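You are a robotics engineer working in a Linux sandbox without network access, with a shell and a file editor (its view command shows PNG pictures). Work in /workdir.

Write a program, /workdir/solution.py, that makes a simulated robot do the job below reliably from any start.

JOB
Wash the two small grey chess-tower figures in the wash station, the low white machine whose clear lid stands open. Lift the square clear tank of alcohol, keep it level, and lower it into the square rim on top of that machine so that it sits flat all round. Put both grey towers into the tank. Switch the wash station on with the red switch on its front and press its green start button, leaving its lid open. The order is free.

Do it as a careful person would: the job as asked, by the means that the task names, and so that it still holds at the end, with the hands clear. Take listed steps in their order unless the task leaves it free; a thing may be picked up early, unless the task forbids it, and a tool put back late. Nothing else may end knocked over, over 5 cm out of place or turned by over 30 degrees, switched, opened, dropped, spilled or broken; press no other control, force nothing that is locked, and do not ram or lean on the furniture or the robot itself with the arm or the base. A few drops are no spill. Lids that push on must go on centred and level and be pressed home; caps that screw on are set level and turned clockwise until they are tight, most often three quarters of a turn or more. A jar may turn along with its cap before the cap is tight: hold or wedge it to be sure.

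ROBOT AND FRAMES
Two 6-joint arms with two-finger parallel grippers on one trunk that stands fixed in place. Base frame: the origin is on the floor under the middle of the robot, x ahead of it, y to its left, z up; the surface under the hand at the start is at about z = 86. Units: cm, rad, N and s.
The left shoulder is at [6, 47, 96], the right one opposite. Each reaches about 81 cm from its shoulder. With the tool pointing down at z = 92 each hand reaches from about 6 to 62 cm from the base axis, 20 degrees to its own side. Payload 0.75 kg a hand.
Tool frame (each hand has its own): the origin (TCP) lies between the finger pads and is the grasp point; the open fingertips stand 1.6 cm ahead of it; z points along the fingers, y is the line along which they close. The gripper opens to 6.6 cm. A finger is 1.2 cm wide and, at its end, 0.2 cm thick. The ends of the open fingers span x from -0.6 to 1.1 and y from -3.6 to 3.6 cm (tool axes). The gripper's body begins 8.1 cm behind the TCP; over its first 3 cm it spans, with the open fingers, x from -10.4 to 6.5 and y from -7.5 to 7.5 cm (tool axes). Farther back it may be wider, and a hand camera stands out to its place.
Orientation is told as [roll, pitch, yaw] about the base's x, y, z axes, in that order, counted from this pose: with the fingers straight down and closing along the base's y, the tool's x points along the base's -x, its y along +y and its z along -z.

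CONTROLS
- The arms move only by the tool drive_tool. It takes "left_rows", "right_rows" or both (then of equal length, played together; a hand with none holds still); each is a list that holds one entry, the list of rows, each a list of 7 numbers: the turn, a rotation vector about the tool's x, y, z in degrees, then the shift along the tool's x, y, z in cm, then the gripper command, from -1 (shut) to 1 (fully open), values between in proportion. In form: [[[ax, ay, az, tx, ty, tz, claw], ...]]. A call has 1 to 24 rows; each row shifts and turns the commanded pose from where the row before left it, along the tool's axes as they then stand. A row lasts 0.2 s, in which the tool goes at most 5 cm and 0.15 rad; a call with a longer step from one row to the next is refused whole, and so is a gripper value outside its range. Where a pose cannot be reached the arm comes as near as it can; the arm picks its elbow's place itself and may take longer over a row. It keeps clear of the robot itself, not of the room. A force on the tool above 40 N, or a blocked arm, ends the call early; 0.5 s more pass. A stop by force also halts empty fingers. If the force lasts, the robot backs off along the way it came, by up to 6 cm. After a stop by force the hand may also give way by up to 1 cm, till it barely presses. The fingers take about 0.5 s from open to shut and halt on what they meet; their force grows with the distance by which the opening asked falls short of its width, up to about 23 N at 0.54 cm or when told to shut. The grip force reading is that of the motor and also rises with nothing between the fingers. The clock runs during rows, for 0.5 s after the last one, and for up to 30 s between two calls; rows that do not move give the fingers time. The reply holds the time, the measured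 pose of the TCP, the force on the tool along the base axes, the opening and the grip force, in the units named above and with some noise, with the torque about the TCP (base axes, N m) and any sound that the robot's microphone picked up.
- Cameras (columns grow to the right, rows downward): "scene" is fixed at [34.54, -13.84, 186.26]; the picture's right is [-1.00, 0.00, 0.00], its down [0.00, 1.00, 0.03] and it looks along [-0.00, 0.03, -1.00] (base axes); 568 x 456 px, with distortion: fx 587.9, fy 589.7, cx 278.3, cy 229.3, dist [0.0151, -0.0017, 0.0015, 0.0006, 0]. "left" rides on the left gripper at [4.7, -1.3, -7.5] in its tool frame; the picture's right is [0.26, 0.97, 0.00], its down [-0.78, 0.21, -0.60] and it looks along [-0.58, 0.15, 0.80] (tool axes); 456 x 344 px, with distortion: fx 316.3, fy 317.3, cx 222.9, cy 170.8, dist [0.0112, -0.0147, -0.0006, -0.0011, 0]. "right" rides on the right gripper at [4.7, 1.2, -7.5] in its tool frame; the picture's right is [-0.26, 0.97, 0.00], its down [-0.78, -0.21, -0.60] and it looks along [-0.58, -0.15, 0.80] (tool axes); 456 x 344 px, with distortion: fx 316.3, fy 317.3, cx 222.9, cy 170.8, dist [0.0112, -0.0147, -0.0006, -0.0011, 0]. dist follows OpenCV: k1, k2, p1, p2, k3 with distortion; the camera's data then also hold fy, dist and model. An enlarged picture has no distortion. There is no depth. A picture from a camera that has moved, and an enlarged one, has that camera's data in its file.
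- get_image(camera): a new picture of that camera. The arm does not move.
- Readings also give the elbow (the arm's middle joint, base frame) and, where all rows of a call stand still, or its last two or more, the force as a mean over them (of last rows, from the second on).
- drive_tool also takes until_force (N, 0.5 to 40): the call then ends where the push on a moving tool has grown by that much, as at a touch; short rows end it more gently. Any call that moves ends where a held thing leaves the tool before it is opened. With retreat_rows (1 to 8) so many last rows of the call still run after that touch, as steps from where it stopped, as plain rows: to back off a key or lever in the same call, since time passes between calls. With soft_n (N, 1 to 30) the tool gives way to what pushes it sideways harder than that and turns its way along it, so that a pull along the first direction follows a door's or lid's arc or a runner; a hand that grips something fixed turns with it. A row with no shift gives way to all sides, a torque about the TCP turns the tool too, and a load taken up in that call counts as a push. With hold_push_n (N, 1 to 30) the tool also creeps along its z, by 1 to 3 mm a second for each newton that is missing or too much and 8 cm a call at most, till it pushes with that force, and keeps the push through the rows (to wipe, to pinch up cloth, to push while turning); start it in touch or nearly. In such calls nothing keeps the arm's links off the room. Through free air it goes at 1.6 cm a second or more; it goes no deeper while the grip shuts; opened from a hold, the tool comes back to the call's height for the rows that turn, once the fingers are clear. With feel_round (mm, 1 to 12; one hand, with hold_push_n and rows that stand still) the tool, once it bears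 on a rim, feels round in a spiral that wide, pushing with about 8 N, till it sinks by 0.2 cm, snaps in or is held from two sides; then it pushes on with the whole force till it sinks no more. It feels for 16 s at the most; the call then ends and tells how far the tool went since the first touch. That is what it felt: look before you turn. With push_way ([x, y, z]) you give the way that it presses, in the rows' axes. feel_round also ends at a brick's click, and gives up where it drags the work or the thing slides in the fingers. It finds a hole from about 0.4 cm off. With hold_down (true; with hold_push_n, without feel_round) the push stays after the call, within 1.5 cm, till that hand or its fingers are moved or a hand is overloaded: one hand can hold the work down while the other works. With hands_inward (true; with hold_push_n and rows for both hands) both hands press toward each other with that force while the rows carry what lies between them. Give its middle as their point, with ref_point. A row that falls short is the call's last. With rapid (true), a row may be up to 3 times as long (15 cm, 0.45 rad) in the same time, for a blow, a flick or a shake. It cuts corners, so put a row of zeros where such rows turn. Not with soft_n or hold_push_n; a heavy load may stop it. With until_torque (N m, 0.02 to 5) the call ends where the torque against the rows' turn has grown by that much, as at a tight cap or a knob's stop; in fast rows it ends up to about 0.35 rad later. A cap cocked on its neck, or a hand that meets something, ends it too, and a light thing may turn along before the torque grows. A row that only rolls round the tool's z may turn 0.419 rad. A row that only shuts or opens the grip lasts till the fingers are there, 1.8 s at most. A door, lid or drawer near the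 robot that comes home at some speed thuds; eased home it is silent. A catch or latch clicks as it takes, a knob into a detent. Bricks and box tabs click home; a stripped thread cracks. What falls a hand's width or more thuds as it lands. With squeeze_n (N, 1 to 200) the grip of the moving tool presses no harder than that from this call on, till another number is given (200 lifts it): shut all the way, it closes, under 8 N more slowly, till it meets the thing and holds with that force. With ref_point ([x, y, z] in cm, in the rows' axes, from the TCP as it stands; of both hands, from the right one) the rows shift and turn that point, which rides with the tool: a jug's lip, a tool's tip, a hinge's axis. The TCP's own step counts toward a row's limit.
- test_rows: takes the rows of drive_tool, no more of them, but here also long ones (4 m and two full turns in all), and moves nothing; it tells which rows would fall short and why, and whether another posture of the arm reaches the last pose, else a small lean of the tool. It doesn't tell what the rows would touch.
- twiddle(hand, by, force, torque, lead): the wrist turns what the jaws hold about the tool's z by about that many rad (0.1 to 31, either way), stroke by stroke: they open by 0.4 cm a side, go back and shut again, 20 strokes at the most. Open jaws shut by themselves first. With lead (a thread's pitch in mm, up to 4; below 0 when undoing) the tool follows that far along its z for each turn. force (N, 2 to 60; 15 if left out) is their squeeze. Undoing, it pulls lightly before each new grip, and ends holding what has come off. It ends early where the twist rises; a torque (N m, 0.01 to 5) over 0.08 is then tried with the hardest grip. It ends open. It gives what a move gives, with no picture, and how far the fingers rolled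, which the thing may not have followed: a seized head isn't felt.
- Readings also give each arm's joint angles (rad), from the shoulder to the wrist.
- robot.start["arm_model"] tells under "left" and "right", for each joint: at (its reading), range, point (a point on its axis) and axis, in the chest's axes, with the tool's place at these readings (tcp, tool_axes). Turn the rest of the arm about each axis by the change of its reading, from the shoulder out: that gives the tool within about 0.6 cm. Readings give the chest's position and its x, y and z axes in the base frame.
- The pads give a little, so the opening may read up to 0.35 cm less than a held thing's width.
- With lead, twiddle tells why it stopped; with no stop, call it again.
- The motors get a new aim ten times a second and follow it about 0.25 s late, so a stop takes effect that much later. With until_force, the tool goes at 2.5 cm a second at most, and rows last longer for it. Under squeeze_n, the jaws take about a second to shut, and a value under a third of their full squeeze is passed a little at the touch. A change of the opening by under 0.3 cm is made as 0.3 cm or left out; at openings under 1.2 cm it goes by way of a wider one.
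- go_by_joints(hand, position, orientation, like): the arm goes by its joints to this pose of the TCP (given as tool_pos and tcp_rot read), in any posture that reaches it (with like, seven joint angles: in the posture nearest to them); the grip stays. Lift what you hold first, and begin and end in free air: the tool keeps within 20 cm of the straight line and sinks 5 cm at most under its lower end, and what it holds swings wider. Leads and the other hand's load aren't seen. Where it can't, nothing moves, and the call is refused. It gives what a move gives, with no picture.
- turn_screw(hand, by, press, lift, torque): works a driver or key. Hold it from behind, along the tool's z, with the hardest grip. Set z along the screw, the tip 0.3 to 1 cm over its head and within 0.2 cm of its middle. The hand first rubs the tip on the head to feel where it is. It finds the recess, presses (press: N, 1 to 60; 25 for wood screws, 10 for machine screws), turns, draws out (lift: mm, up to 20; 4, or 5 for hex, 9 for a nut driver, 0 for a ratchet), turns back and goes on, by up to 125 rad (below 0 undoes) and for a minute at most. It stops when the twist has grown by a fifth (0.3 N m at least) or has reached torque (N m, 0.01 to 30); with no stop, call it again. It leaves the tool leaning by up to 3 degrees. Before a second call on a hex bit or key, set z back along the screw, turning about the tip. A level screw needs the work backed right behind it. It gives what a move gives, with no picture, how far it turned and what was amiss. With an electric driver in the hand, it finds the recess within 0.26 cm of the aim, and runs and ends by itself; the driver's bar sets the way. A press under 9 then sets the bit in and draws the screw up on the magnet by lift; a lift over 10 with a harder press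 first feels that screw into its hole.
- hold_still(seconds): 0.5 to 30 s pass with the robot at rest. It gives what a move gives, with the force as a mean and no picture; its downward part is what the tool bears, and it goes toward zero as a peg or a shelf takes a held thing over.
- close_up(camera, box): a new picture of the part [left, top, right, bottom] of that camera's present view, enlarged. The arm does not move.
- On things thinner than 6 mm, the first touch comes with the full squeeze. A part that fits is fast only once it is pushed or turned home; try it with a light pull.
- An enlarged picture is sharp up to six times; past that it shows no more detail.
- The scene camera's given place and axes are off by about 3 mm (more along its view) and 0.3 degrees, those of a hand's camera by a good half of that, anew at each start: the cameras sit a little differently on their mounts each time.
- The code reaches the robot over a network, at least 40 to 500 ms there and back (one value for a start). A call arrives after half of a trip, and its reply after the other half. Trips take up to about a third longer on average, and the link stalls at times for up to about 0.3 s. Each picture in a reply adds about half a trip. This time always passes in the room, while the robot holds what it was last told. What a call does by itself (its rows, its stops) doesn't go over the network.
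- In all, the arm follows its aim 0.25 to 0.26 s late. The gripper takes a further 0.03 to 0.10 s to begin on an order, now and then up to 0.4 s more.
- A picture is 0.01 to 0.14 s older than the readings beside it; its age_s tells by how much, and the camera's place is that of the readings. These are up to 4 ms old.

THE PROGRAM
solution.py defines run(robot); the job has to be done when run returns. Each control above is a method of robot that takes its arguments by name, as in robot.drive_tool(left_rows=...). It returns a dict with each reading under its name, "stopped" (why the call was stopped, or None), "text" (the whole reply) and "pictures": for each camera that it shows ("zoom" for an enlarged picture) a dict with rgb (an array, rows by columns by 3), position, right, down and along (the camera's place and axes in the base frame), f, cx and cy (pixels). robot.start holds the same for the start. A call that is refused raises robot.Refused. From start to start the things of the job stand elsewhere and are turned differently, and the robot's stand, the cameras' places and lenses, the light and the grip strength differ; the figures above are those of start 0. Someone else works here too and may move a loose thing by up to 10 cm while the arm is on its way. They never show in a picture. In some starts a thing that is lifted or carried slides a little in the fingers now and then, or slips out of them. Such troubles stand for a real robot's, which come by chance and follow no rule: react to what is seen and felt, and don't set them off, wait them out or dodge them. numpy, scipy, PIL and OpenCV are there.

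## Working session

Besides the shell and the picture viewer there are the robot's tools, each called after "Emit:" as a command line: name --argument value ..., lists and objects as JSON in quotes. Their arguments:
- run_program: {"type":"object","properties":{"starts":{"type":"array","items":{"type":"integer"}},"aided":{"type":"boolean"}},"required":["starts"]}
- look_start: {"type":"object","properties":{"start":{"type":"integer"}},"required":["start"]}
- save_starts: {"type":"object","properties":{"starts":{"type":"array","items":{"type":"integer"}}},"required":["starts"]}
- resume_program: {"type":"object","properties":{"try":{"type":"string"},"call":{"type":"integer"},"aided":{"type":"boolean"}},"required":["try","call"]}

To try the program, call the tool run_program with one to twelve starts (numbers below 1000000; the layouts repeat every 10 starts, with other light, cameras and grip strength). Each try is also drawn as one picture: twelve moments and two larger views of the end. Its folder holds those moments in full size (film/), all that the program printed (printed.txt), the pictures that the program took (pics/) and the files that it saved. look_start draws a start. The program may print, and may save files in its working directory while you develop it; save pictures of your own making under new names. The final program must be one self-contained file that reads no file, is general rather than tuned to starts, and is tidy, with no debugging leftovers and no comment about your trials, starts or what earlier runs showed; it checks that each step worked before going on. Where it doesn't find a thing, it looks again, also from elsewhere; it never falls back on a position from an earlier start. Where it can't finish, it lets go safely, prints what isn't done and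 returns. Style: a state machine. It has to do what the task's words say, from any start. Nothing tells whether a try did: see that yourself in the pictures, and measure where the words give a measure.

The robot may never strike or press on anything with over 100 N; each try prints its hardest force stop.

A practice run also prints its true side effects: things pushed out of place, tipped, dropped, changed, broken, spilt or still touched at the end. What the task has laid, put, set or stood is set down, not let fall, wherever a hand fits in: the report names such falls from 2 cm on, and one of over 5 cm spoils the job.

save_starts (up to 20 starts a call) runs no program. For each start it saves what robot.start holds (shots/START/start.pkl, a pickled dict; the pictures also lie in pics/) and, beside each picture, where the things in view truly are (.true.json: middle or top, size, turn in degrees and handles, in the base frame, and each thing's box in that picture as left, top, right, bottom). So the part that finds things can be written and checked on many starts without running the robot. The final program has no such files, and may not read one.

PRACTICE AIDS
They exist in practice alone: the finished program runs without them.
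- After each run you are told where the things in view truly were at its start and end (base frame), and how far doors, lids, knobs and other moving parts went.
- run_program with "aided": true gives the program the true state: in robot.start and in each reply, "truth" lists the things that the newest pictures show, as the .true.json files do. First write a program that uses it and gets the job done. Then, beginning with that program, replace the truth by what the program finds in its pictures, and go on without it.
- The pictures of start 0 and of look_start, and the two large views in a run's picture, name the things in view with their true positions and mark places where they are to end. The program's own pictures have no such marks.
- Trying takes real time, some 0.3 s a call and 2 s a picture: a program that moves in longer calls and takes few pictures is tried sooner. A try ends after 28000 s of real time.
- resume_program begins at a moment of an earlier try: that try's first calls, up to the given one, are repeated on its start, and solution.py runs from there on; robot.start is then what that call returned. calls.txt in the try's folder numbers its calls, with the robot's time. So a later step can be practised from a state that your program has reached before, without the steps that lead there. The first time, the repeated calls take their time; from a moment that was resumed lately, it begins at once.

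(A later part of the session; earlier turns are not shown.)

```bash
cd /workdir/dev; cat p_edge.py p_scene.py p_panel.py
```

```text
# ---------------------------------------------------------------- fitting edge models to pictures

class Edges:
    """Points on a model's edges, each with its edge's direction and the side on which the picture is brighter."""

    def __init__(self):
        self.points, self.along, self.bright = np.zeros((3, 0, 3))

    def add(self, points, along, bright, keep=True):
        points, along, bright, keep = np.broadcast_arrays(points, along, bright, np.reshape(keep, (-1, 1)))
        keep = keep[:, 0]
        self.points = np.vstack([self.points, points[keep]])
        self.along = np.vstack([self.along, unit(along[keep])])
        self.bright = np.vstack([self.bright, unit(bright[keep])])
        return self

    def line(self, middle, half, bright, count=24, keep=None):
        points = np.linspace(middle - half, middle + half, count)
        return self.add(points, half, bright, keep(points) if keep else True)

    def past(self, box, eye):
        """Those that the box does not screen from eye."""
        way = self.points[:, None] + unit(eye - self.points)[:, None] * np.arange(0.8, 25, 0.5)[:, None]
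        return Edges().add(self.points, self.along, self.bright, box.distance(way).min(1) > 0)

    def seen(self, view, pose):
        """Pixels of the points and unit normals toward the bright side, for the model at pose."""
        pixels = view.project(pose(self.points))
        t = unit(view.project(pose(self.points + 0.05 * self.along)) - pixels + 1e-9)
        normals = np.stack([-t[:, 1], t[:, 0]], -1)
        side = view.project(pose(self.points + 0.05 * self.bright)) - pixels
        return pixels, normals * np.where((side * normals).sum(1) < 0, -1, 1)[:, None]


def outline(pieces, eye, count=70):
    """The outline, seen from eye, of a dark body made of convex pieces (each given by points on its skin)."""
    points = np.vstack(pieces)
    axes = Rotation.align_vectors([points.mean(0) - eye], [Z])[0].as_matrix()
    local = (points - eye) @ axes
    flat = local[:, :2] / local[:, 2:]
    scale = 480 / np.ptp(flat, axis=0).max()
    corner = flat.min(0) - 10 / scale
    dots = (flat - corner) * scale
    mask = np.zeros((500, 500), np.uint8)
    for piece in np.split(dots, np.cumsum([len(p) for p in pieces])[:-1]):
        cv2.fillConvexPoly(mask, cv2.convexHull(np.int32(piece + 0.5)), 1)
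    border = max(cv2.findContours(mask, cv2.RETR_EXTERNAL, cv2.CHAIN_APPROX_NONE)[0], key=len)[:, 0]
    k = np.linspace(0, len(border), count, endpoint=False).astype(int)
    along = np.c_[border[(k + 8) % len(border)] - border[k - 8], np.zeros(count)]
    depth = local[np.linalg.norm(border[k, None] - dots, axis=-1).argmin(1), 2:]
    lifted = eye + depth * np.c_[border[k] / scale + corner, np.ones(count)] @ axes.T
    return Edges().add(lifted, along @ axes.T, np.cross(Z, along) @ axes.T)


def blurred(image, sigma):
    return cv2.GaussianBlur(image, (0, 0), sigma)


def spread_of(xy, z, tilt, yaw):
    """How far a pose may be off, from cm and degrees."""
    return np.r_[xy, xy, z, np.radians([tilt, tilt, yaw])]


class Sight:
    """A model as one picture shows it. model gives its Edges for an eye; a rise of clear in image is a sure edge.
    In an image of several channels any change counts. frame tells how the model rides on the pose that is sought."""

    def __init__(self, view, image, model, clear, frame=lambda pose: pose):
        self.view, self.image, self.model, self.clear, self.frame = view, image, model, clear, frame

    def edges(self, pose):
        """The edges, their pixels and their normals."""
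        edges = self.model(self.frame(pose).inv()(self.view.pose.p))
        return edges, *edges.seen(self.view, self.frame(pose))

    def contrast(self, pose, poses, span, unseen=0.3):
        """From -1 to 1 for each of the poses near pose: how the image rises across the edges, span pixels each way."""
        view, soft = self.view, blurred(self.image, span / 2)
        edges, _, normals = self.edges(pose)
        pixels = view.pixels((view.pose.inv() @ self.frame(poses))(edges.points))
        a, b = pixels + span * normals, pixels - span * normals
        step = np.clip((view.sample(soft, a) - view.sample(soft, b)) / self.clear, -1, 1)
        return np.where(view.sees(a) & view.sees(b), step, unseen).mean(-1)

    def locate(self, pose, reach):
        """Finds, for each edge point, the steepest rise within reach pixels of it."""
        self.found, pixels, self.normals = self.edges(pose)
        steps = np.arange(-reach - 1.5, reach + 1.51, 0.25)
        probes = pixels[:, None] + self.normals[:, None] * steps[:, None]
        t = np.stack([self.normals[:, 1], -self.normals[:, 0]], -1)[:, None]
        profile = np.mean([self.view.sample(self.image, probes + k * t) for k in (-3, -1.5, 0, 1.5, 3)], 0)
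        slope, steps = profile[:, 4:] - profile[:, :-4], steps[2:-2]
        if slope.ndim > 2:
            slope = np.linalg.norm(slope, axis=-1)
        peaks = (slope >= np.roll(slope, 1, 1)) & (slope >= np.roll(slope, -1, 1)) & (np.abs(steps) <= reach)
        k = (peaks * slope * (1 - 0.6 * (steps / reach) ** 2)).argmax(1)[:, None]
        rows = np.arange(len(pixels))[:, None]
        near = np.clip(k + np.arange(-4, 5), 0, len(steps) - 1)
        mass = np.maximum(slope[rows, near] - 0.7 * slope[rows, k], 0) + 1e-9
        self.pixels = pixels + self.normals * ((mass * steps[near]).sum(1) / mass.sum(1))[:, None]
        self.visible = self.view.sees(probes[:, 0]) & self.view.sees(probes[:, -1])
        self.weight = np.clip((peaks * slope)[rows, k][:, 0] / self.clear - 0.3, 0, 1) * self.visible

    def misses(self, poses):
        return ((self.view.project(self.frame(poses)(self.found.points)) - self.pixels) * self.normals).sum(-1)


def search(sights, pose, spread, pivot, spans, seed):
    """A shrinking random search for the pose with the most contrast."""
    rng = np.random.default_rng(seed)
    mean, cov = np.zeros(6), np.eye(6)
    for span in np.repeat(spans, 2):
        x = rng.multivariate_normal(mean, cov, 400)
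        score = np.mean([sight.contrast(pose, pose.nudged(x * spread, pivot), span) for sight in sights], 0)
        best = x[np.argsort(0.004 * (x ** 2).sum(1) - score)[:30]]
        mean, cov = best.mean(0), 1.5 * np.cov(best.T) + 0.1 * cov
    return pose.nudged(mean * spread, pivot)


class Fit:
    """Least squares on the edges found near a model's, held to a prior pose by its spread about pivot."""

    def __init__(self, sights, pose, prior, spread, pivot, reaches):
        x = pose.minus(prior)
        x[:3] = pose.p - prior.nudged(x * [0, 0, 0, 1, 1, 1], pivot).p
        for reach in reaches:
            for sight in sights:
                sight.locate(pose, reach)
            weight = np.concatenate([sight.weight for sight in sights])
            for _ in range(4):
                trials = prior.nudged(x + 1e-4 * np.eye(7, 6, -1), pivot)
                misses = np.hstack([sight.misses(trials) for sight in sights])
                slopes = (misses[1:] - misses[0]) / 1e-4
                w = weight / (1 + (misses[0] / (0.3 * reach)) ** 2) ** 2 / 4
                stiffness = slopes * w @ slopes.T + np.diag(spread ** -2.0)
                x = x - np.linalg.solve(stiffness, slopes @ (w * misses[0]) + x / spread ** 2)
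            pose = prior.nudged(x, pivot)
        self.pose, self.miss, self.doubt = pose, misses[0], np.linalg.inv(stiffness)
        self.sights = sights
        self.visible = np.concatenate([sight.visible for sight in sights])
        self.hit = (weight > 0.5) & (np.abs(self.miss) < reaches[-1] / 2)
        self.share = self.hit.sum() / max(self.visible.sum(), 1)


def best_fit(rough, sights, guess, spread, pivot, spans, reaches, enough=0.9, tries=4):
    """The best of some fits, each from a coarse search in the rough sights."""
    best = None
    for seed in range(tries):
        fit = Fit(sights, search(rough, guess, spread, pivot, spans, seed), guess, 2 * spread, pivot, reaches)
        if best is None or fit.hit.sum() > best.hit.sum():
            best = fit
        if best.share > enough:
            break
    return best


# ---------------------------------------------------------------- finding things on the table

TOWER_PROFILE = [(0, 1.65), (0.6, 1.65), (1.3, 1.15), (3.7, 0.97), (3.85, 1.4), (4.55, 1.4), (4.6, 1.3), (5.25, 1.3)]
LYING = Pose((-2.4, 0, 1.65), about(Y, 93.5))
LIQUID_LEVEL, LIQUID_HALF = 7.15, 6.33
MACHINE_HALF = 10.3
PRINTER, CHAMBER = (Box(Pose(), (-MACHINE_HALF, -MACHINE_HALF, 0.5), (MACHINE_HALF, MACHINE_HALF, top)) for top in (30, 20))
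REACHED_X, REACHED_Y = (15, 80), (-60, 60)


def ring(radius, z, count=32):
    angles = np.linspace(0, 2 * np.pi, count, endpoint=False)
    return np.c_[radius * np.cos(angles), radius * np.sin(angles), np.full(count, z)]


def square(half, z, count=7):
    """Points round a square."""
    side = np.c_[np.linspace(-half, half, count, endpoint=False), np.full(count, half), np.full(count, z)]
    return np.vstack(Pose(R=about(Z, np.arange(4) * 90))(side))


def places(xs, ys, z, yaws=(0,)):
    """Level poses on a grid."""
    x, y, yaw = grid(xs, ys, yaws).T
    return Pose(np.c_[x, y, np.full(len(x), z)], about(Z, yaw))


def mean_at(view, image, poses, points, unseen):
    """For each pose: the mean of image over the points; those out of sight count as unseen."""
    pixels = view.pixels((view.pose.inv() @ poses)(points))
    return np.where(view.sees(pixels), view.sample(image, pixels), unseen).mean(-1)


def peaks(points, mark, least, apart, most):
    """The points with the highest marks, the best first, that lie well apart."""
    found, mark = [], mark.copy()
    while mark.max() > least and len(found) < most:
        found.append(points[mark.argmax()])
        mark[np.linalg.norm(points - found[-1], axis=1) < apart] = 0
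    return found


def warmth(view, sigma=0.8):
    """How much redder than blue: high on wood, low on all that is grey or white."""
    soft = blurred(view.rgb, sigma)
    return np.log((soft[..., 0] + 8) / (soft[..., 2] + 8))


def on_wood(view, warm):
    """A function that gives an image's usual value on the bare table."""
    pixels = view.project(places(np.arange(*REACHED_X), np.arange(*REACHED_Y), TABLE).p)
    pixels = pixels[view.sees(pixels)]
    values, light = view.sample(warm, pixels), view.sample(view.rgb[..., 1], pixels)
    pixels = pixels[(values > 0.3) & (values < 0.9) & (light > np.percentile(light, 40))]
    return lambda image: np.median(view.sample(image, pixels))


def spot_station(view):
    """Roughly: the white square of the station's size."""
    blue = blurred(view.rgb[..., 2], 1.0)
    white = np.clip(blue / np.percentile(blue, 98), 0.5, 0.85)
    poses = places(np.arange(*REACHED_X, 1.5), np.arange(*REACHED_Y, 1.5), TABLE + BODY_HEIGHT, np.arange(-45, 45, 9))
    inside = np.vstack([square(9, -0.3, 6), square(4, 0, 2)])
    mark = mean_at(view, white, poses, inside, 0.65) - mean_at(view, white, poses, square(12.5, -2, 6), 0.6)
    return poses[mark.argmax()]


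def table_front(view, station):
    """The x, in the station's frame, at which the bright table top ends."""
    xs = np.arange(-45, -12, 0.5)
    pixels = view.project(station(places(xs, np.arange(-30, 31), -BODY_HEIGHT).p)).reshape(len(xs), -1, 2)
    light, seen = np.log(view.sample(blurred(view.rgb[..., 0], 1.0), pixels) + 12), view.sees(pixels)
    rise = np.clip(light[3:] - light[:-3], -0.5, 0.5) * (seen[3:] & seen[:-3])
    return xs[np.flatnonzero(rise.mean(1) > 0.6 * rise.mean(1).max())[-1]] + 0.5


def find_machines(view, station, front):
    """Boxes round the dark machines to both sides of the station: the red printer, the amber curing chamber."""
    wood = on_wood(view, warmth(view, 1.5))
    r, g, b = (level - wood(level) for level in np.log(blurred(view.rgb, 1.0) + 8).transpose(2, 0, 1))
    red, amber = (r - g > 0.35) & (g - b < 0.3), g - b > 0.55
    dark = np.float32((g < -0.6) | amber)
    boxes = []
    for side in (1, -1):
        poses = station @ places(np.arange(front + MACHINE_HALF + 4, 16, 2), side * np.arange(22, 71, 2), -BODY_HEIGHT)
        mark = mean_at(view, 3 * dark - 2, poses, CHAMBER.skin(4), 0)
        pose = poses[mark.argmax()]
        if mark.max() > 0.04:
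            shape = PRINTER if mean_at(view, np.float32(red) - amber, pose, CHAMBER.skin(0.5), 0) > 0.003 else CHAMBER
            sight = Sight(view, -dark, lambda eye: outline([shape.skin(1)], eye, 120), 0.8)
            for reach, step, span in ((12, 1, 6), (1.5, 0.25, 2)):
                poses = pose @ places(*[np.arange(-reach, reach + 0.1, step)] * 2, 0)
                pose = poses[sight.contrast(pose, poses, span, 0).argmax()]
            boxes.append(Box(pose, shape.low - 0.4, shape.high + 0.4))
    return boxes


def grey_on_bright(view, soft):
    """An image in which grey things are dark, both against wood and against white."""
    return warmth(view, soft) + 0.4 * np.log(blurred(view.rgb[..., 1], soft) + 8)


def tank_outline(eye):
    """The liquid's edges, and the feet of the walls that face the eye."""
    edges = Edges()
    for out in SIDES:
        half, facing = np.cross(Z, out) * (LIQUID_HALF - 0.7), (eye @ out - TANK_HALF) / eye[2]
        if facing > 0.2:
            edges.line(out * TANK_HALF, half, out)
        if facing < 0.6:
            edges.line(out * LIQUID_HALF + Z * LIQUID_LEVEL, half, out)
    return edges


def spot_tank(view, station, front):
    """Roughly: the grey square of the tank's size on the table."""
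    warm, light = warmth(view, 1.5), blurred(view.rgb[..., 1], 1.5)
    light /= np.percentile(light, 98)
    grey = np.clip((on_wood(view, warm)(warm) - warm) / 0.25, 0, 1) * (light > 0.2) * (light < 0.8)
    poses = station @ places(np.arange(front + 4, 25), np.arange(-50, 51), -BODY_HEIGHT, np.arange(-45, 45, 15))
    poses = poses[np.abs(station.inv()(poses.p)[:, :2]).max(1) > BODY_HALF + TANK_HALF - 1]
    inside = np.vstack([square(5.2, LIQUID_LEVEL, 4), square(2.5, LIQUID_LEVEL, 2)])
    mark = mean_at(view, grey, poses, inside, 0.4) - 0.7 * mean_at(view, grey, poses, square(8, LIQUID_LEVEL, 5), 0.3)
    return poses[mark.argmax()] if mark.max() > 0.35 else None


def fit_tank(view, guess, spread, pivot):
    """The tank on the table, by its liquid's grey against the wood."""
    cm = view.scale_at(guess(LIQUID_LEVEL * Z))
    soft = max(0.8, 0.06 * cm)
    image = grey_on_bright(view, soft)
    return best_fit([Sight(view, image, tank_outline, 0.25)], [Sight(view, image, tank_outline, 0.015 / soft)],
                    guess, spread, pivot, cm * np.array([1.6, 0.9, 0.5, 0.3]), cm * np.array([0.6, 0.4, 0.4]), 0.8, 3)


def towers_in_tank(view, tank):
    """Their feet. A tower is a solid grey patch among the wires, between which the wood shows."""
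    cm = view.scale_at(tank(LIQUID_LEVEL * Z))
    disc = cv2.getStructuringElement(cv2.MORPH_ELLIPSE, (int(1.9 * cm) | 1,) * 2)
    solid = cv2.dilate(warmth(view, max(0.8, 0.1 * cm)), disc)
    points = tank(grid(*[np.arange(-5, 5.1, 0.25)] * 2, (6.5,)))
    warm = view.sample(solid, view.project(points))
    return [point - (6.5 - TANK_GRID) * Z for point in peaks(points, np.percentile(warm, 65) - warm, 0.1, 3.9, 2)]


def tower_outline(eye):
    return outline([np.vstack([ring(r, z) for z, r in np.linspace(low, high, 4)])
                    for low, high in zip(TOWER_PROFILE, TOWER_PROFILE[1:])], eye)


def spot_towers(view, station, front):
    """Roughly, the likeliest first: the middles of small grey things on the table."""
    warm, light = warmth(view, 1.0), blurred(view.rgb[..., 1], 1.0)
    wood = on_wood(view, warm)
    grey = np.clip((wood(warm) - warm) / 0.35, 0, 1) * (light < 1.25 * wood(light))
    xs, ys = np.arange(front + 1, 20, 0.5), np.arange(-45, 45, 0.5)
    poses = station @ places(xs, ys, 2.2 - BODY_HEIGHT)
    inside = np.vstack([ring(1.0, 0, 8), ring(0.4, 0, 4)])
    mark = mean_at(view, grey, poses, inside, 0) - mean_at(view, grey, poses, ring(3.4, 0, 16), 0.1)
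    return peaks(poses.p, mark, 0.45, 3.2, 5)


def fit_tower(view, guess, spread):
    cm = view.scale_at(guess.p)
    soft = max(1.0, 0.04 * cm)
    image = warmth(view, soft)
    return best_fit([Sight(view, image, tower_outline, 0.25)], [Sight(view, image, tower_outline, 0.03 / soft)], guess,
                    spread, guess(2.5 * Z), cm * np.array([1.0, 0.5, 0.25, 0.12]), cm * np.array([0.25, 0.17, 0.17]), 0.75, 2)


def tower_at(view, spot):
    """The fit of a tower near the spot, standing or lying, or None where the outline is not a tower's."""
    place = Pose([*spot[:2], TABLE])
    fit = fit_tower(view, place, spread_of(0.7, 0.01, 0.01, 0.01))
    if fit.share < 0.85:
        lying = [fit_tower(view, place @ Pose(R=about(Z, yaw)) @ LYING, spread_of(0.7, 0.01, 0.01, 15))
                 for yaw in range(0, 360, 45)]
        fit = max([fit] + lying, key=lambda fit: fit.share * (fit.hit.sum() > 25))
    return fit if fit.share > 0.6 and fit.hit.sum() > 25 else None


def sight_tower(view, tower):
    """The tower's pose in a near view of a hand's camera, or None."""
    fit = fit_tower(view, tower, spread_of(1.0, 0.5, 1.5, 0.01 if tower.tilt < 45 else 8))
    if fit.share < 0.5 or fit.visible.sum() < 30:
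        return None
    axes = about(Z, np.degrees(fit.pose.minus(tower)[5]) * (tower.tilt > 45)) @ tower.R
    return Pose(fit.pose(3.5 * Z) - 3.5 * axes[:, 2], axes)


def hide_black(view):
    light = blurred(view.rgb.max(2), 0.7)
    view.free &= cv2.erode(np.uint8(light > 0.22 * np.percentile(light, 98)), np.ones((3, 3)))


def changed_area(before, after, tank):
    """How many cm2 round the tank have turned from wood to grey, or back, between two views of the same camera."""
    pixels = before.project(tank(grid(*[np.arange(-9.5, 9.6, 0.5)] * 2, (LIQUID_LEVEL,))))
    for view in (before, after):
        hide_black(view)
    change = np.abs(before.sample(warmth(before, 2.0) - warmth(after, 2.0), pixels))
    return 0.25 * ((change > 0.18) & before.sees(pixels) & after.sees(pixels)).sum()


# ---------------------------------------------------------------- the station's controls

PANEL_BOTTOM = -4.4
SWITCH_OFF, SWITCH_TRAVEL = np.array([-11.6, 8.4, -2.9]), 1.4
BUTTON_FACE, BUTTON_RADIUS = np.array([-11.5, -7.9, -2.9]), 1.0
DISPLAY = Box(Pose(), (-PANEL_FRONT, -5.5, -4.2), (-PANEL_FRONT, 4.2, -1.5))
RED, GREEN = 0, 1


def panel_edges(eye):
    """Where the dark front panel meets the white body."""
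    edges = Edges().line(-X * PANEL_FRONT + Z * PANEL_TOP, Y * (PANEL_HALF - 0.4), Z, 40)
    for side in (Y, -Y):
        edges.line(-X * PANEL_FRONT + side * PANEL_HALF + Z * (PANEL_TOP - 1.4), 1.1 * Z, side, 10)
    return edges


def faint_front_edges(eye):
    """The panel's foot, and the far edge of the rim's top."""
    edges = Edges().line(-X * PANEL_FRONT + Z * PANEL_BOTTOM, Y * (PANEL_HALF - 0.4), -Z, 40)
    return edges.line(-X * RIM_IN + Z * RIM_HEIGHT, Y * (RIM_IN - 0.5), -Z, 30)


def button_outline(eye):
    return outline([Pose(BUTTON_FACE, about(Y, 90))(np.vstack([ring(BUTTON_RADIUS, 0), ring(BUTTON_RADIUS, 0.7)]))], eye, 30)


def tint(view, channel):
    """How much one colour channel outweighs the others."""
    soft = np.log(blurred(view.rgb, 0.8) + 12)
    return soft[..., channel] - np.delete(soft, channel, 2).max(2)


def fit_panel(view, guess, spread, pivot):
    light = np.log(blurred(view.rgb.mean(2), 0.7) + 12)
    green = -tint(view, GREEN)
    rough = [Sight(view, light, panel_edges, 1.0), Sight(view, green, button_outline, 0.8)]
    fine = [Sight(view, light, panel_edges, 0.1), Sight(view, light, faint_front_edges, 0.03),
            Sight(view, green, button_outline, 0.04)]
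    return best_fit(rough, fine, guess, spread, pivot, (14, 8, 4, 2.5), (6, 4, 3, 3), 0.85)


def on_front(view, station, image, x, ys, zs):
    """The (y, z) of those points of an upright plane at the station's front at which image is set."""
    points = grid((x,), np.arange(*ys, 0.05), np.arange(*zs, 0.05))
    return points[view.sample(np.float32(image) * view.free, view.project(station(points))) > 0.5, 1:]


def switch_slid(view, station):
    """How far the red switch stands from OFF, or None where it is not seen."""
    red = on_front(view, station, tint(view, RED) > 0.55, SWITCH_OFF[0], (5, 10.5), (-4.2, -1.5))
    return SWITCH_OFF[1] - np.median(red[:, 0]) if len(red) > 150 else None


def message(view, station):
    """What the display says, told by where its words part. Empty where it is dark."""
    r, _, b = blurred(view.rgb, 0.8).transpose(2, 0, 1)
    lit = on_front(view, station, (b > 80) & (b > r + 15), *DISPLAY.low[:1], *zip(DISPLAY.low[1:], DISPLAY.high[1:]))
    if len(lit) < 200:
        return ""
    columns, counts = np.unique(-lit[:, 0], return_counts=True)
    columns = columns[counts > 1]
    k = np.diff(columns).argmax()
    if columns[k + 1] - columns[k] < 0.3:
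        return "READY"
    return "NO TANK" if 2 * columns[k] < columns[0] + columns[-1] else "CLOSE LID"
```

```bash
cd /workdir/dev; mkdir -p old/ctx8; cp p_*.py x_*.py old/ctx8/; cat nts.py h6.py | head -40; for r in 13 14 20 27; do echo == $r; grep -n '>>>' ../runs/020_start$r/notes.txt | head -20; done
```

```text
"""nt.py RUN from to [grep]"""
import sys,glob,re
f='/tmp/rp/notes.txt' if sys.argv[1]=='rp' else glob.glob(f'/workdir/runs/{sys.argv[1]}*/notes.txt')[0]
a,b=int(sys.argv[2]),int(sys.argv[3]);n=0
for l in open(f):
    m=re.match(r'\s+[*!]?\s*(\d+) ',l) or re.match(r'\w+ call (\d+)',l)
    if m:n=int(m.group(1))
    if a<=n<=b and (len(sys.argv)<5 or re.search(sys.argv[4],l)):print(re.sub(r'(?<=\[) | (?=\])|array|np\.float64','',re.sub(r' +',' ',l.strip()))[:170])
"""h6.py RUN from to: per call tool, tank and towers"""
from dv import *
L=logof(sys.argv[1]);a,b=map(int,sys.argv[2:4])
for e in L:
    if a<=e['n']<=b and e['call'] in('drive_tool','hold_still'):
        l=e['last'];T={t['name']:t for t in e['r'].get('truth',[])};rows=e['kw'].get('right_rows') or e['kw'].get('left_rows') or [[]]
        print(e['n'],e['tag'][:8],'t',l['t'],'rows',len(rows[0]),l['right_tool_pos'],'F',l['right_contact_force'],'gap',l['right_finger_gap'],*[f"{k[:6]} {T[k]['centre']} {T[k].get('tilt')}" for k in(sys.argv[4:] or ['wash tank']) if k in T])
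== 13
5:>>> faults ['drop0.15', 'off']
43:>>> injected drop0.15 2 18
50:>>> dunk_tower: the tower left the fingers early
221:>>> release_tank: the tank is not seen over the rim
247:>>> release_tank: the tank sits on the rim's edge
271:>>> release_tank: the tank is not seen over the rim
284:>>> regrip_tank: the fingers do not get round the tank's wall
296:>>> regrip_tank: the tank is not seen over the rim
304:>>> regrip_tank: the tank is not seen over the rim
353:>>> Not done: the tank does not sit in the rim.
== 14
5:>>> faults ['drop0.45', 'offrelease']
46:>>> injected drop0.45 6 14
53:>>> dunk_tower: the tower left the fingers early
77:>>> fetch_tower: no way to take the tower
169:>>> fetch_tower: no way to take the tower
191:>>> fetch_tower: no way to take the tower
212:>>> fetch_tower: no way to take the tower
236:>>> fetch_tower: no way to take the tower
293:>>> release_tank: the tank sits on the rim's edge
388:>>> Not done: the towers are not both in the tank.
== 20
5:>>> faults ['relaydrop0.4', 'slide0.85']
41:>>> fetch_tower: the tower is not where it was
62:>>> injected relaydrop0.4 5 14
206:>>> injected slide0.85 11 14
209:>>> lift_tank: the tank slid in the fingers
324:>>> The job is done.
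== 27
5:>>> faults ['drop0.7']
43:>>> injected drop0.7 9 14
51:>>> dunk_tower: the tower left the fingers early
147:>>> survey_towers: the tank or a tower is not in sight
295:>>> The job is done.
```

```bash
cd /workdir/dev; python nts.py 020_start13 165 310 | grep -v 'refit_station\|fit_station' | cut -c1-165
```

```text
165 l travel at [25.45 16.49 106.9] lag [-0.5 0.6 0.1] F [-6.2, 9.9, -5.4] gap 6.6 slack 19 clear 6.3
167 fit_tank_over_rim 0.81/131 at [43.02 -0.23 93.27] moved [-2.42 2.96 1.27] [0.5 0.6 -0.4]
tank over seat [-2.41 2.96 1.27] [0.5 0.6 -0.4] middle [-2.37 2.92 6.27]
169 r travel at [36.8 -4.64 106.82] lag [0. -0.4 0.1] F [-10.8, -13.4, -6.5] gap 6.56 slack 7 clear 3.0
170 r reach True at [36.83 -4.19 106.76] miss [-0.05 -0.11 -0.03] lag [0.1 -0.3 0.1] F [-12.3, -13.6, -6.5] gap 6.56 slack 7 clear 3.0
171 r reach True at [36.71 -0.19 99.81] miss [0.03 -0.06 0.02] lag [0. -0.2 0.1] F [-5.1, -8.1, 0.6] gap 2.75 slack 7 clear -0.1
172 r set_fingers at [36.65 -0.06 99.8] lag [-0.1 -0.1 0.1] F [-5.4, -7.4, 2.5] gap 0.29 slack 7 clear 0.1
! 175 regrip_tank 352.1 stopped in row 4 (right hand): the force on the tool passed its limit at 40 N (the readings are from after the stop); the commanded pose is n
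176 r reach False at [35.79 0.69 100.32] miss [0.04 -0.33 2.55] lag [-0. -0. -0.] F [-5.2, -6.8, -6.7] gap 0.37 slack 7 clear 0.4
release_tank call 176 t 353.2
177 r set_fingers at [35.82 0.76 100.36] lag [0. 0.1 0.] F [2.1, 4.3, 1.6] gap 2.77 slack 7 clear 0.5
178 r push True at [35.12 -3.02 106.97] lag [0.1 -0. -0.4] F [-0.1, -0.4, -8.9] gap 2.77 slack 7 clear 6.6
179 r travel at [20.26 -36.34 112.04] lag [0.2 -0.4 0.] F [5.5, 5.0, 6.7] gap 6.58 slack 22 clear 6.3
* 180 wash tank ([43.0, 0.8, 98.2], 0, -92.0, None)
* 180 washed tower figure ([43.3, -1.1, 98.4], 0, 0, None)
>>> release_tank: the tank is not seen over the rim
recover call 181 t 361.4
182 l travel at [19.28 36.67 112.34] lag [-0.7 0.6 0.4] F [6.2, -5.2, 5.4] gap 6.6 slack 22 clear 6.2
survey_tank call 182 t 364.7
regrip_tank call 182 t 364.7
183 l travel at [25.44 16.69 107.31] lag [-0.5 0.8 0.6] F [-5.3, 10.0, -5.6] gap 6.6 slack 19 clear 6.3
184 fit_tank_over_rim 0.67/118 at [43.82 -1.88 92.48] moved [-1.62 1.3 0.48] [-4.8 -2.5 -2.5]
tank over seat [-1.61 1.31 0.48] [-4.8 -2.5 -2.5] middle [-1.83 1.73 5.46]
186 r travel at [36.83 -4.66 106.17] lag [0.1 -0.2 0.3] F [-10.9, -13.6, -6.4] gap 6.58 slack 7 clear 2.6
188 r reach True at [36.57 -4.45 105.6] miss [0.18 -0.03 0.3] lag [0.1 0. 0.3] F [3.2, 1.9, 5.1] gap 6.58 slack 7 clear 2.0
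! 192 regrip_tank 380.6 stopped in row 2 (right hand): the force on the tool passed its limit at 40 N (the readings are from after the stop); the commanded pose is n
193 r reach False at [36.98 -0.6 100.27] miss [0.23 -0.48 -1.61] lag [0. 0. 0.] F [-5.2, -6.2, -2.7] gap 2.77 slack 7 clear 0.1
>>> regrip_tank: the fingers do not get round the tank's wall
recover call 193 t 381.8
194 l travel at [19.31 36.74 112.71] lag [-0.6 0.7 0.8] F [6.1, -5.9, 7.4] gap 6.6 slack 22 clear 6.2
195 r push True at [36.61 -3.32 105.01] lag [0.1 0. -0.6] F [-1.2, -1.0, -8.0] gap 2.77 slack 7 clear 1.3
196 r travel at [19.78 -36.06 112.34] lag [-0.2 -0.1 0.4] F [4.8, 5.5, 6.8] gap 6.58 slack 22 clear 6.3
survey_tank call 196 t 389.8
regrip_tank call 196 t 389.8
197 l travel at [25.27 16.8 107.45] lag [-0.6 0.9 0.7] F [-5.7, 10.0, -6.4] gap 6.6 slack 19 clear 6.3
* 198 wash tank ([43.1, 0.9, 98.2], 0, -93.0, None)
* 198 washed tower figure ([43.4, -1.0, 98.4], 0, 0, None)
>>> regrip_tank: the tank is not seen over the rim
recover call 199 t 392.1
200 l travel at [19.24 36.8 112.75] lag [-0.7 0.8 0.8] F [6.3, -6.5, 7.4] gap 6.6 slack 22 clear 6.2
survey_tank call 200 t 395.3
regrip_tank call 200 t 395.3
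201 l travel at [25.44 16.75 107.41] lag [-0.5 0.8 0.7] F [-5.6, 9.2, -5.0] gap 6.6 slack 19 clear 6.3
>>> regrip_tank: the tank is not seen over the rim
recover call 203 t 397.6
204 l travel at [19.16 36.93 112.68] lag [-0.8 0.9 0.7] F [6.6, -5.7, 7.7] gap 6.6 slack 22 clear 6.2
switch_on call 204 t 400.8
205 r travel at [22.16 -3.62 99.32] lag [0.1 -0.1 -0.] F [-0.4, -14.0, -1.9] gap 6.58 slack 15 clear 6.1
206 fit_panel 0.82/148 at [45.29 -3.17 92.89] moved [-0.15 0.01 0.89] [2.2 -3.5 0.4]
drift right [-0.74 -0.47 0.07] [-2.6 3.5 3.2]
slid -0.09999999999998721
text
207 r travel at [27.69 4.19 94.6] lag [0.2 -0. -0.1] F [-3.7, -22.0, -1.8] gap 6.58 slack 6 clear 5.4
207 r reach True at [27.69 4.19 94.6] miss [-0.23 0.03 0.12] lag [0.2 -0. -0.1] F [-3.7, -22.0, -1.8] gap 6.58 slack 6 clear 5.4
208 fit_panel 0.93/84 at [45.85 -3.16 92.09] moved [0.41 0.03 0.09] [0.7 -0.4 -0.]
210 r reach True at [33.24 4.35 90.16] miss [-0.09 -0.05 -0.07] lag [0.1 0.1 -0.] F [0.8, 7.6, -1.5] gap 6.58 slack 6 clear -0.3
212 r reach True at [33.25 2.94 90.] miss [-0.1 0.16 0.08] lag [0.1 -0.1 -0.9] F [-0.9, -0.9, -8.9] gap 6.58 slack 8 clear -0.2
213 r reach True at [33.12 2.6 90.24] miss [0.04 -0.11 -0.18] lag [0. 0. -0.7] F [5.6, 22.9, -2.4] gap 6.58 slack 8 clear -0.4
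214 r reach True at [33.18 1.9 90.12] miss [-0.02 -0. -0.06] lag [0.1 0. -0.7] F [5.3, 22.5, -1.8] gap 6.58 slack 9 clear -0.3
215 r reach True at [33.17 1.43 90.09] miss [-0.01 -0.13 -0.04] lag [0.1 0.2 -0.6] F [4.3, 21.9, -3.5] gap 6.58 slack 9 clear -0.3
216 r reach True at [33.18 1.05 90.07] miss [-0.02 -0.36 -0.03] lag [0.1 0.5 -0.6] F [11.7, 35.5, -6.0] gap 6.6 slack 10 clear -0.3
217 r reach True at [33.09 1.43 90.61] miss [0.07 0.46 -0.55] lag [0. 0.1 -0.1] F [-5.2, -19.6, -0.7] gap 6.58 slack 9 clear -0.3
218 r push True at [28.65 1.31 95.2] lag [0.1 -0. -0.8] F [1.1, -0.8, -7.6] gap 6.58 slack 9 clear 5.2
219 r travel at [22.2 -3.39 99.08] lag [0.1 0.2 -0.3] F [1.4, 17.4, 0.2] gap 6.58 slack 15 clear 6.2
* 220 wash station power switch ([34.4, 3.9, 89.1], None, 0, 1.4)
* 220 wash station start button ([34.9, -11.0, 89.1], None, 0, -0.0)
220 fit_panel 0.82/146 at [45.4 -3.16 92.36] moved [-0.04 0.02 0.36] [0.7 -1.9 0.8]
drift right [-0.62 -0.43 0.17] [-3. 4.1 2.9]
slid 1.3000000000000078
text READY
press_start call 220 t 424.7
221 r travel at [25.98 -11. 94.49] lag [-0.2 0.2 -0.2] F [-0.1, 15.9, -1.4] gap 6.58 slack 21 clear 6.3
221 r reach True at [25.98 -11. 94.49] miss [0.11 -0.13 0.18] lag [-0.2 0.2 -0.2] F [-0.1, 15.9, -1.4] gap 6.58 slack 21 clear 6.3
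222 fit_panel 0.91/78 at [45.98 -3.22 92.18] moved [0.55 -0.03 0.18] [0.1 -0. -0.3]
223 r set_fingers at [26.01 -11.1 94.48] lag [-0.1 0.1 -0.2] F [0.5, 9.9, -3.6] gap 0.0 slack 21 clear 6.3
225 r reach True at [31.95 -11.09 90.12] miss [-0.08 -0. -0.01] lag [-0. -0. 0.] F [-2.6, -12.1, 1.6] gap 0.0 slack 21 clear -0.4
226 r push True at [32.21 -11.11 90.11] lag [-0. -0. 0.] F [-5.2, -10.9, 1.5] gap 0.0 slack 21 clear -0.6
227 r push True at [32.52 -11.15 90.11] lag [-0. -0.1 0.] F [-5.7, -11.2, 1.9] gap 0.0 slack 21 clear -0.7
228 r push True at [32.85 -11.16 90.13] lag [-0. -0.1 0.] F [-5.2, -10.8, 2.9] gap 0.0 slack 21 clear -0.7
229 r push True at [33.03 -11.11 90.15] lag [-0.1 -0.1 0.] F [-6.6, -12.6, 2.2] gap 0.0 slack 21 clear -0.5
! 230 press_start 439.8 None ['heard: click']
230 r push True at [33.19 -11.05 90.06] lag [-0.3 -0. -0.] F [-8.6, -11.1, 2.4] gap 0.0 slack 21 clear -0.3
231 r push True at [33.31 -11. 90.02] lag [-0.3 0. -0.1] F [-8.2, -12.6, 0.7] gap 0.0 slack 21 clear -0.2
232 r reach True at [32.27 -11.15 90.] miss [-0.4 0.07 0.11] lag [0.1 0. -0.2] F [6.3, 13.5, -5.0] gap 0.0 slack 21 clear -0.7
233 r push True at [27.68 -11.24 95.31] lag [0.1 -0.1 -0.2] F [0.6, -0.3, -8.8] gap 0.0 slack 21 clear 5.9
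234 r travel at [22.25 -3.71 99.11] lag [0.1 -0.1 -0.2] F [0.0, -14.5, -2.9] gap 6.6 slack 16 clear 6.3
235 fit_panel 0.82/148 at [45.46 -3.13 92.23] moved [0.02 0.05 0.23] [0.7 -1.3 0.9]
drift right [-0.58 -0.37 0.22] [-3.2 4.4 2.7]
slid 1.3000000000000078
text NO TANK
finish call 235 t 445.1
236 r travel at [19.67 -36.23 112.] lag [-0.3 -0.2 0.] F [4.7, 5.5, 7.3] gap 6.6 slack 23 clear 6.4
>>> Not done: the tank does not sit in the rim.
```

```bash
cd /workdir/dev; python nts.py 020_start20 198 232 | grep -v 'refit_station\|fit_station' | cut -c1-165; python nts.py 020_start14 290 335 | grep -v 'refit_station\|fit_station' | cut -c1-165
```

```text
198 r push True at [37.87 -15.79 90.01] lag [-0. 0.1 0.2] F [-8.1, -10.4, 0.5] gap 0.0 slack 24 clear -0.6
199 r push True at [38.29 -15.82 90.01] lag [0.1 0.1 0.3] F [-8.2, -10.9, 1.5] gap 0.0 slack 23 clear -0.8
200 r push True at [38.57 -15.88 90.02] lag [0.1 0. 0.3] F [-5.7, -5.8, 2.3] gap 0.0 slack 23 clear -0.5
201 r push True at [38.72 -15.91 89.97] lag [-0.1 0. 0.2] F [-9.7, -9.6, 2.4] gap 0.0 slack 23 clear -0.4
! 202 press_start 377.3 None ['heard: click']
202 r push True at [38.87 -15.87 89.97] lag [-0.2 0.1 0.2] F [-11.4, -10.1, 1.6] gap 0.0 slack 23 clear -0.2
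203 r push True at [38.92 -15.78 89.92] lag [-0.3 0.2 0.2] F [-10.9, -8.4, 3.2] gap 0.0 slack 23 clear -0.2
204 r reach True at [37.68 -15.82 89.8] miss [-0.45 -0.04 0.14] lag [0.1 0.2 0.] F [9.5, 11.2, -6.3] gap 0.0 slack 24 clear -0.5
205 r push True at [33.3 -15.86 95.29] lag [0.1 0.1 0.] F [4.1, 1.9, -8.1] gap 0.0 slack 24 clear 5.9
206 r travel at [27.83 -8.05 99.48] lag [0.1 0. 0.1] F [-1.5, -13.4, -3.5] gap 6.6 slack 20 clear 6.7
207 fit_panel 1.00/151 at [51.13 -7.97 92.05] moved [0.02 0.04 0.06] [0.2 -0.3 0.4]
drift right [0.35 1.3 0.68] [-0.4 -1.5 1.]
slid 1.3000000000000078
text CLOSE LID
finish call 207 t 382.5
208 r travel at [19.88 -36.24 112.15] lag [-0.1 -0.2 0.2] F [5.7, 6.3, 6.6] gap 6.6 slack 22 clear 6.2
>>> The job is done.
```

```bash
cd /workdir/dev; sed -n 196,226p ../runs/020_start20/notes.txt | grep -v 'refit_station\|fit_station' | sed 's/  */ /g' | cut -c1-175; echo; sed -n 288,325p ../runs/020_start14/notes.txt | grep -v 'refit_station\|fit_station' | sed 's/  */ /g'| cut -c1-175
```

```text
grip_tank call 127 t 250.5
 grip [0. 6.35 6.5 ] [ 0.5 0. -0.87] seat yaw 89.81030354820793
 128 r travel at [ 43.56 -22.81 99.16] lag [-0.2 0. -0.2] F [-10.0, -9.6, -2.2] gap 6.6 slack 18 clear 2.3
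 128 r reach True at [ 43.56 -22.81 99.16] miss [0.18 0.03 0.26] lag [-0.2 0. -0.2] F [-10.0, -9.6, -2.2] gap 6.6 slack 18 clear 2.3
 changed 0.0
 131 r reach True at [ 47.76 -22.9 92.46] miss [-0.02 0.09 0.03] lag [-0.2 -0.2 -0.3] F [-10.8, -10.2, -1.0] gap 2.79 slack 19 clear 0.9
 132 r set_fingers at [ 47.81 -22.85 92.5 ] lag [-0.2 -0.1 -0.2] F [-11.4, -8.8, 0.6] gap 0.29 slack 18 clear -0.0
 * 133 wash tank ([47.6, -29.2, 91.0], 0, 180.0, None)
 changed 0.0
lift_tank call 133 t 258.4
>>> injected slide0.85 11 14
 134 r reach True at [ 47.73 -22.88 95.59] miss [0.08 0.03 0.91] lag [-0.4 -0.1 -1.2] F [-14.3, -12.1, -10.6] gap 0.42 slack 16 clear 3.0
 135 r reach False at [ 47.98 -22.81 98.7 ] miss [-0.17 -0.04 1.55] lag [-0.2 0. -2.8] F [3.7, 0.8, -20.8] gap 0.97 slack 14 clear 3.4
>>> lift_tank: the tank slid in the fingers
recover call 135 t 264.4
 137 r reach False at [ 47.8 -22.58 95.62] miss [ 0.01 -0.27 -1.12] lag [-0.3 0.5 -0.5] F [5.0, 10.9, 8.8] gap 0.4 slack 16 clear 2.8
 138 r push True at [ 48.38 -22.6 95.06] lag [0.4 0.5 1.9] F [-0.4, 5.4, 23.9] gap 0.31 slack 18 clear 0.7
 139 r set_fingers at [ 48. -23.08 93.01] lag [ 0. 0. -0.1] F [1.4, 2.6, 5.6] gap 2.82 slack 18 clear -0.8
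 140 r push True at [ 43.78 -23.35 99.4 ] lag [-0.1 -0. -0.5] F [3.7, 2.7, -6.7] gap 2.82 slack 18 clear 6.3
 141 l travel at [ 19.82 35.97 111.95] lag [-0.2 -0.1 -0. ] F [5.8, -5.8, 7.6] gap 6.6 slack 22 clear 6.2
 142 r travel at [ 19.96 -36.22 112.05] lag [-0. -0.2 0.1] F [7.7, 4.3, 7.6] gap 6.6 slack 22 clear 6.0
survey_tank call 142 t 280.9
 * 143 wash tank ([47.4, -28.9, 91.0], 0, 179.0, None)
 * 143 washed tower figure ([44.6, -30.7, 90.1], 94, 0, None)
 144 fit_tank 1.00/120 at [ 47.49 -28.87 85.98] moved [-0.06 -0.87 -0.01] [ 0. 0. -1.4]
 in tank [array([ 4.25, -3.25]), array([-1.5 , -1.25])]
 145 l travel at [ 31.52 11.63 105.98] lag [ 0. 0.3 -0.7] F [-7.6, 12.7, -6.8] gap 6.6 slack 14 clear 6.2
grip_tank call 145 t 284.9
 grip [0. 6.35 6.5 ] [ 0.5 0. -0.87] seat yaw 89.80026692976799
 146 r travel at [ 43.46 -22.45 99.13] lag [-0.2 0. -0.2] F [-10.3, -8.4, -2.1] gap 6.6 slack 18 clear 2.3

 * 127 washed tower figure ([51.0, -5.7, 98.0], 6, 0, None)
 127 fit_tank_over_rim 1.00/87 at [50.74 -6.79 92.53] moved [-0.04 1.01 0.53] [ 4.7 -0.6 1.6]
 tank over seat [-0.04 1.01 0.53] [ 4.7 -0.6 1.6] middle [-0.09 0.6 5.52]
 seated False
>>> release_tank: the tank sits on the rim's edge
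recover call 128 t 290.4
 129 l travel at [ 20.02 35.91 111.93] lag [ 0. -0.1 -0. ] F [6.0, -7.5, 8.5] gap 6.6 slack 22 clear 6.2
survey_tank call 129 t 294.4
regrip_tank call 129 t 294.4
 130 l travel at [ 31.13 11.74 105.99] lag [-0. 0.2 -0.7] F [-9.0, 12.4, -6.8] gap 6.6 slack 14 clear 5.9
 131 fit_tank_over_rim 0.99/86 at [50.72 -6.74 92.53] moved [-0.06 1.05 0.53] [ 5.2 -0.2 1.6]
 tank over seat [-0.06 1.05 0.53] [ 5.2 -0.2 1.6] middle [-0.08 0.6 5.51]
 133 r travel at [ 46.77 -14.24 104.87] lag [-0.1 0.1 -0.4] F [-10.7, -11.7, -4.6] gap 6.6 slack 10 clear 2.4
 135 r reach True at [ 46.89 -14.29 105.07] miss [-0.04 -0.1 0.24] lag [ 0. 0.3 -1.1] F [13.7, 14.9, 2.7] gap 6.6 slack 9 clear 2.6
 137 r reach True at [ 50.99 -13.62 98.51] miss [-0.12 -0.04 -0.08] lag [-0. 0.2 -0.3] F [-4.0, -1.9, 4.0] gap 2.8 slack 10 clear 0.6
 138 r set_fingers at [ 51.04 -13.61 98.49] lag [ 0. 0.2 -0.3] F [-6.8, -3.1, 3.2] gap 0.3 slack 10 clear -0.1
 141 r reach True at [ 51.22 -13.42 102.63] miss [ 0.06 -0.31 0.32] lag [ 0.1 0.1 -3.3] F [5.0, 2.0, -14.7] gap 0.4 slack 8 clear 2.8
seat_tank call 141 t 317.1
 * 142 wash tank ([50.9, -7.2, 98.3], 1, -88.0, None)
 * 142 washed tower figure ([50.9, -5.7, 98.6], 1, 0, None)
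 142 fit_tank_over_rim 0.98/85 at [50.7 -7.09 93.22] moved [-0.22 0.09 -2.8 ] [-0.4 -1.2 1. ]
 tank over seat [-0.08 0.71 1.22] [-0.9 -1. 2.1] middle [-0.17 0.78 6.22]
 * 143 wash tank ([50.9, -7.2, 98.4], 1, -88.0, None)
 ! 144 seat_tank 320.1 stopped in row 5 (right hand): the force on the tool passed its limit at 40 N (the readings are from after the stop); the commanded pose is now the meas
 145 r reach False at [ 51.34 -13.67 102.3 ] miss [ 0.07 -0.36 1.43] lag [-0. 0. 0.] F [-6.6, -6.7, -5.0] gap 0.38 slack 9 clear -0.5
 * 146 wash tank ([51.0, -7.4, 98.2], 2, -88.0, None)
 * 146 washed tower figure ([51.0, -5.8, 98.5], 2, 0, None)
 146 fit_tank_over_rim 0.99/86 at [50.9 -7.04 93.1 ] moved [-0.12 0.08 0.11] [ 0.1 -0.1 0.8]
 tank over seat [0.12 0.76 1.1 ] [ 0.9 -1.8 2.4] middle [-0.04 0.68 6.1 ]
 149 r reach False at [ 51.4 -14.15 102.32] miss [0.07 0.07 1.32] lag [-0.2 0.3 -2.7] F [7.6, 8.8, -13.3] gap 0.42 slack 9 clear -0.3
 150 r reach True at [ 51.68 -14.26 102.05] miss [-0.21 0.18 -0.31] lag [-0. 0.1 -2.4] F [18.3, 16.2, -4.4] gap 0.47 slack 10 clear -0.3
 151 r push True at [ 50.71 -14.91 101.9 ] lag [-0. 0.4 -2.6] F [22.3, 21.5, -6.9] gap 0.4 slack 11 clear -0.2
 152 r push True at [ 50.54 -14.44 101.61] lag [-0.2 0.9 0.4] F [-8.2, -5.5, -2.6] gap 0.3 slack 8 clear -0.7
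 * 153 wash tank ([50.6, -8.3, 97.4], 3, -90.0, None)
```

```bash
cd /workdir/dev; sed -n 168,222p ../runs/020_start13/notes.txt | grep -v 'refit_station\|fit_station' | sed 's/  */ /g' | cut -c1-175
```

```text
 111 fit_tank 1.00/96 at [ 41.53 -24.24 86. ] moved [ 0.54 -0.05 -0. ] [ 0. -0. -0.1]
 in tank [array([4.75, 0.25]), array([-1. , -0.5])]
 112 l travel at [ 25.7 16.19 106.78] lag [-0.2 0.3 0. ] F [-5.9, 10.5, -6.0] gap 6.6 slack 19 clear 6.3
grip_tank call 112 t 232.0
 grip [0. 6.35 6.5 ] [ 0.5 0. -0.87] seat yaw 90.13546910307296
 113 r travel at [ 37.48 -18.05 98.97] lag [-0. -0.2 -0.4] F [-8.0, -10.5, -1.4] gap 6.6 slack 18 clear 2.3
 114 r reach True at [ 37.56 -17.81 99.5 ] miss [-0.04 -0.09 -0.07] lag [ 0. -0.1 -0.4] F [0.7, -0.6, -4.2] gap 6.6 slack 18 clear 2.7
 changed 0.0
 117 r reach True at [ 41.57 -18.01 92.4 ] miss [-0.05 0.11 0.09] lag [-0.2 -0.1 -0.4] F [-6.2, -5.2, 2.2] gap 2.79 slack 19 clear 1.0
 118 r set_fingers at [ 41.57 -17.83 92.42] lag [-0.2 0.1 -0.4] F [-7.2, -4.7, 0.0] gap 0.29 slack 19 clear -0.0
 * 119 wash tank ([42.0, -24.4, 91.0], 0, -180.0, None)
 * 119 washed tower figure ([41.0, -24.7, 91.2], 0, 0, None)
 changed 0.25
lift_tank call 119 t 242.2
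 120 r reach False at [ 41.21 -17.94 95.11] miss [0.36 0.11 1.31] lag [-0.5 -0. -1.7] F [-10.3, -15.5, -12.2] gap 0.37 slack 16 clear 2.4
 121 r reach True at [ 41.54 -17.73 99.09] miss [ 0.04 -0.1 1.07] lag [-0.5 0.1 -2.7] F [1.7, 0.8, -21.0] gap 0.37 slack 14 clear 3.7
 122 r reach True at [ 41.86 -17.51 103.98] miss [-0.28 -0.32 -0.07] lag [-0.2 0.4 -2.7] F [1.8, 2.0, -21.4] gap 0.37 slack 12 clear 4.0
carry_tank call 122 t 251.2
seat_tank call 124 t 260.0
 * 125 wash tank ([46.0, -3.3, 101.2], 5, -91.0, None)
 * 125 washed tower figure ([46.2, -4.4, 101.4], 5, 0, None)
 125 fit_tank_over_rim 0.84/118 at [45.58 -3.03 96.32] moved [ 0.22 -0.06 -0.2 ] [ 3.8 2.6 -0.4]
 tank over seat [0.14 0.15 4.32] [ 5.5 -0.2 -0.6] middle [ 0.12 -0.33 9.29]
 * 126 washed tower figure ([46.3, -4.4, 101.4], 5, 0, None)
 127 r reach True at [ 39.07 -1.19 100.81] miss [0.18 0.1 0.15] lag [-0.4 -0.4 -2.7] F [-14.6, -18.8, -14.6] gap 0.37 slack 9 clear 0.7
 * 128 wash tank ([46.5, -1.3, 99.4], 5, -90.0, None)
 * 128 washed tower figure ([46.7, -2.5, 99.6], 5, 0, None)
 128 fit_tank_over_rim 0.89/98 at [46.17 -1.21 94.49] moved [-0.07 0.04 -0.04] [ 0.3 1.1 -0.7]
 tank over seat [0.74 1.97 2.49] [ 3.3 -1.8 -0.4] middle [0.58 1.69 7.48]
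 * 129 washed tower figure ([46.7, -2.4, 99.6], 5, 0, None)
 129 r reach True at [ 39.07 -1.19 100.81] miss [0.14 0. 0.13] lag [-0.4 -0.4 -2.7] F [-14.6, -18.8, -14.6] gap 0.37 slack 9 clear 0.7
 130 r reach True at [39.3 -1.03 99.63] miss [-0.09 -0.16 -0.58] lag [-0.3 -0.2 -2.1] F [3.0, 4.8, 2.8] gap 0.37 slack 9 clear -0.5
 131 r push True at [38.68 -1.85 99.49] lag [ 0. -0. -2.2] F [16.8, 20.6, -3.2] gap 0.37 slack 11 clear -0.4
 132 r push True at [38.75 -2.04 99.66] lag [ 0.1 -0.3 1. ] F [-13.6, -15.3, 5.7] gap 0.31 slack 8 clear -0.4
 * 133 wash tank ([45.9, -2.1, 98.2], 5, -89.0, None)
 * 133 washed tower figure ([46.2, -3.2, 98.4], 5, 0, None)
 133 fit_tank_over_rim 1.00/71 at [45.54 -1.99 93.24] moved [0.1 1.2 1.24] [ 3.4 -2.2 1. ]
 tank over seat [0.1 1.2 1.24] [ 3.4 -2.2 1. ] middle [-0.09 0.9 6.23]
 seated False
 ! 137 seat_tank 283.6 stopped in row 9 (right hand): the force on the tool passed its limit at 40 N (the readings are from after the stop); the commanded pose is now the meas
 138 r reach False at [ 37.16 -0.5 100.67] miss [ 0.9 -0.94 2.34] lag [-0. 0. -0.] F [-1.8, -1.4, -1.9] gap 0.37 slack 7 clear 0.4
release_tank call 138 t 284.8
 139 r set_fingers at [ 37.16 -0.49 100.67] lag [-0. 0. -0.] F [-1.3, -0.2, -0.5] gap 2.77 slack 7 clear 0.4
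 140 r push True at [ 36.69 -4.19 107.04] lag [ 0.1 -0. -0.7] F [-0.7, -0.1, -8.3] gap 2.77 slack 7 clear 6.7
 141 r travel at [ 20.07 -36.16 112.07] lag [ 0.1 -0.2 0.1] F [6.1, 6.4, 7.0] gap 6.58 slack 22 clear 6.3
 * 142 wash tank ([44.1, -0.3, 98.2], 0, -90.0, None)
 * 142 washed tower figure ([44.7, -1.7, 98.4], 0, 0, None)
>>> release_tank: the tank is not seen over the rim
recover call 143 t 292.9
```

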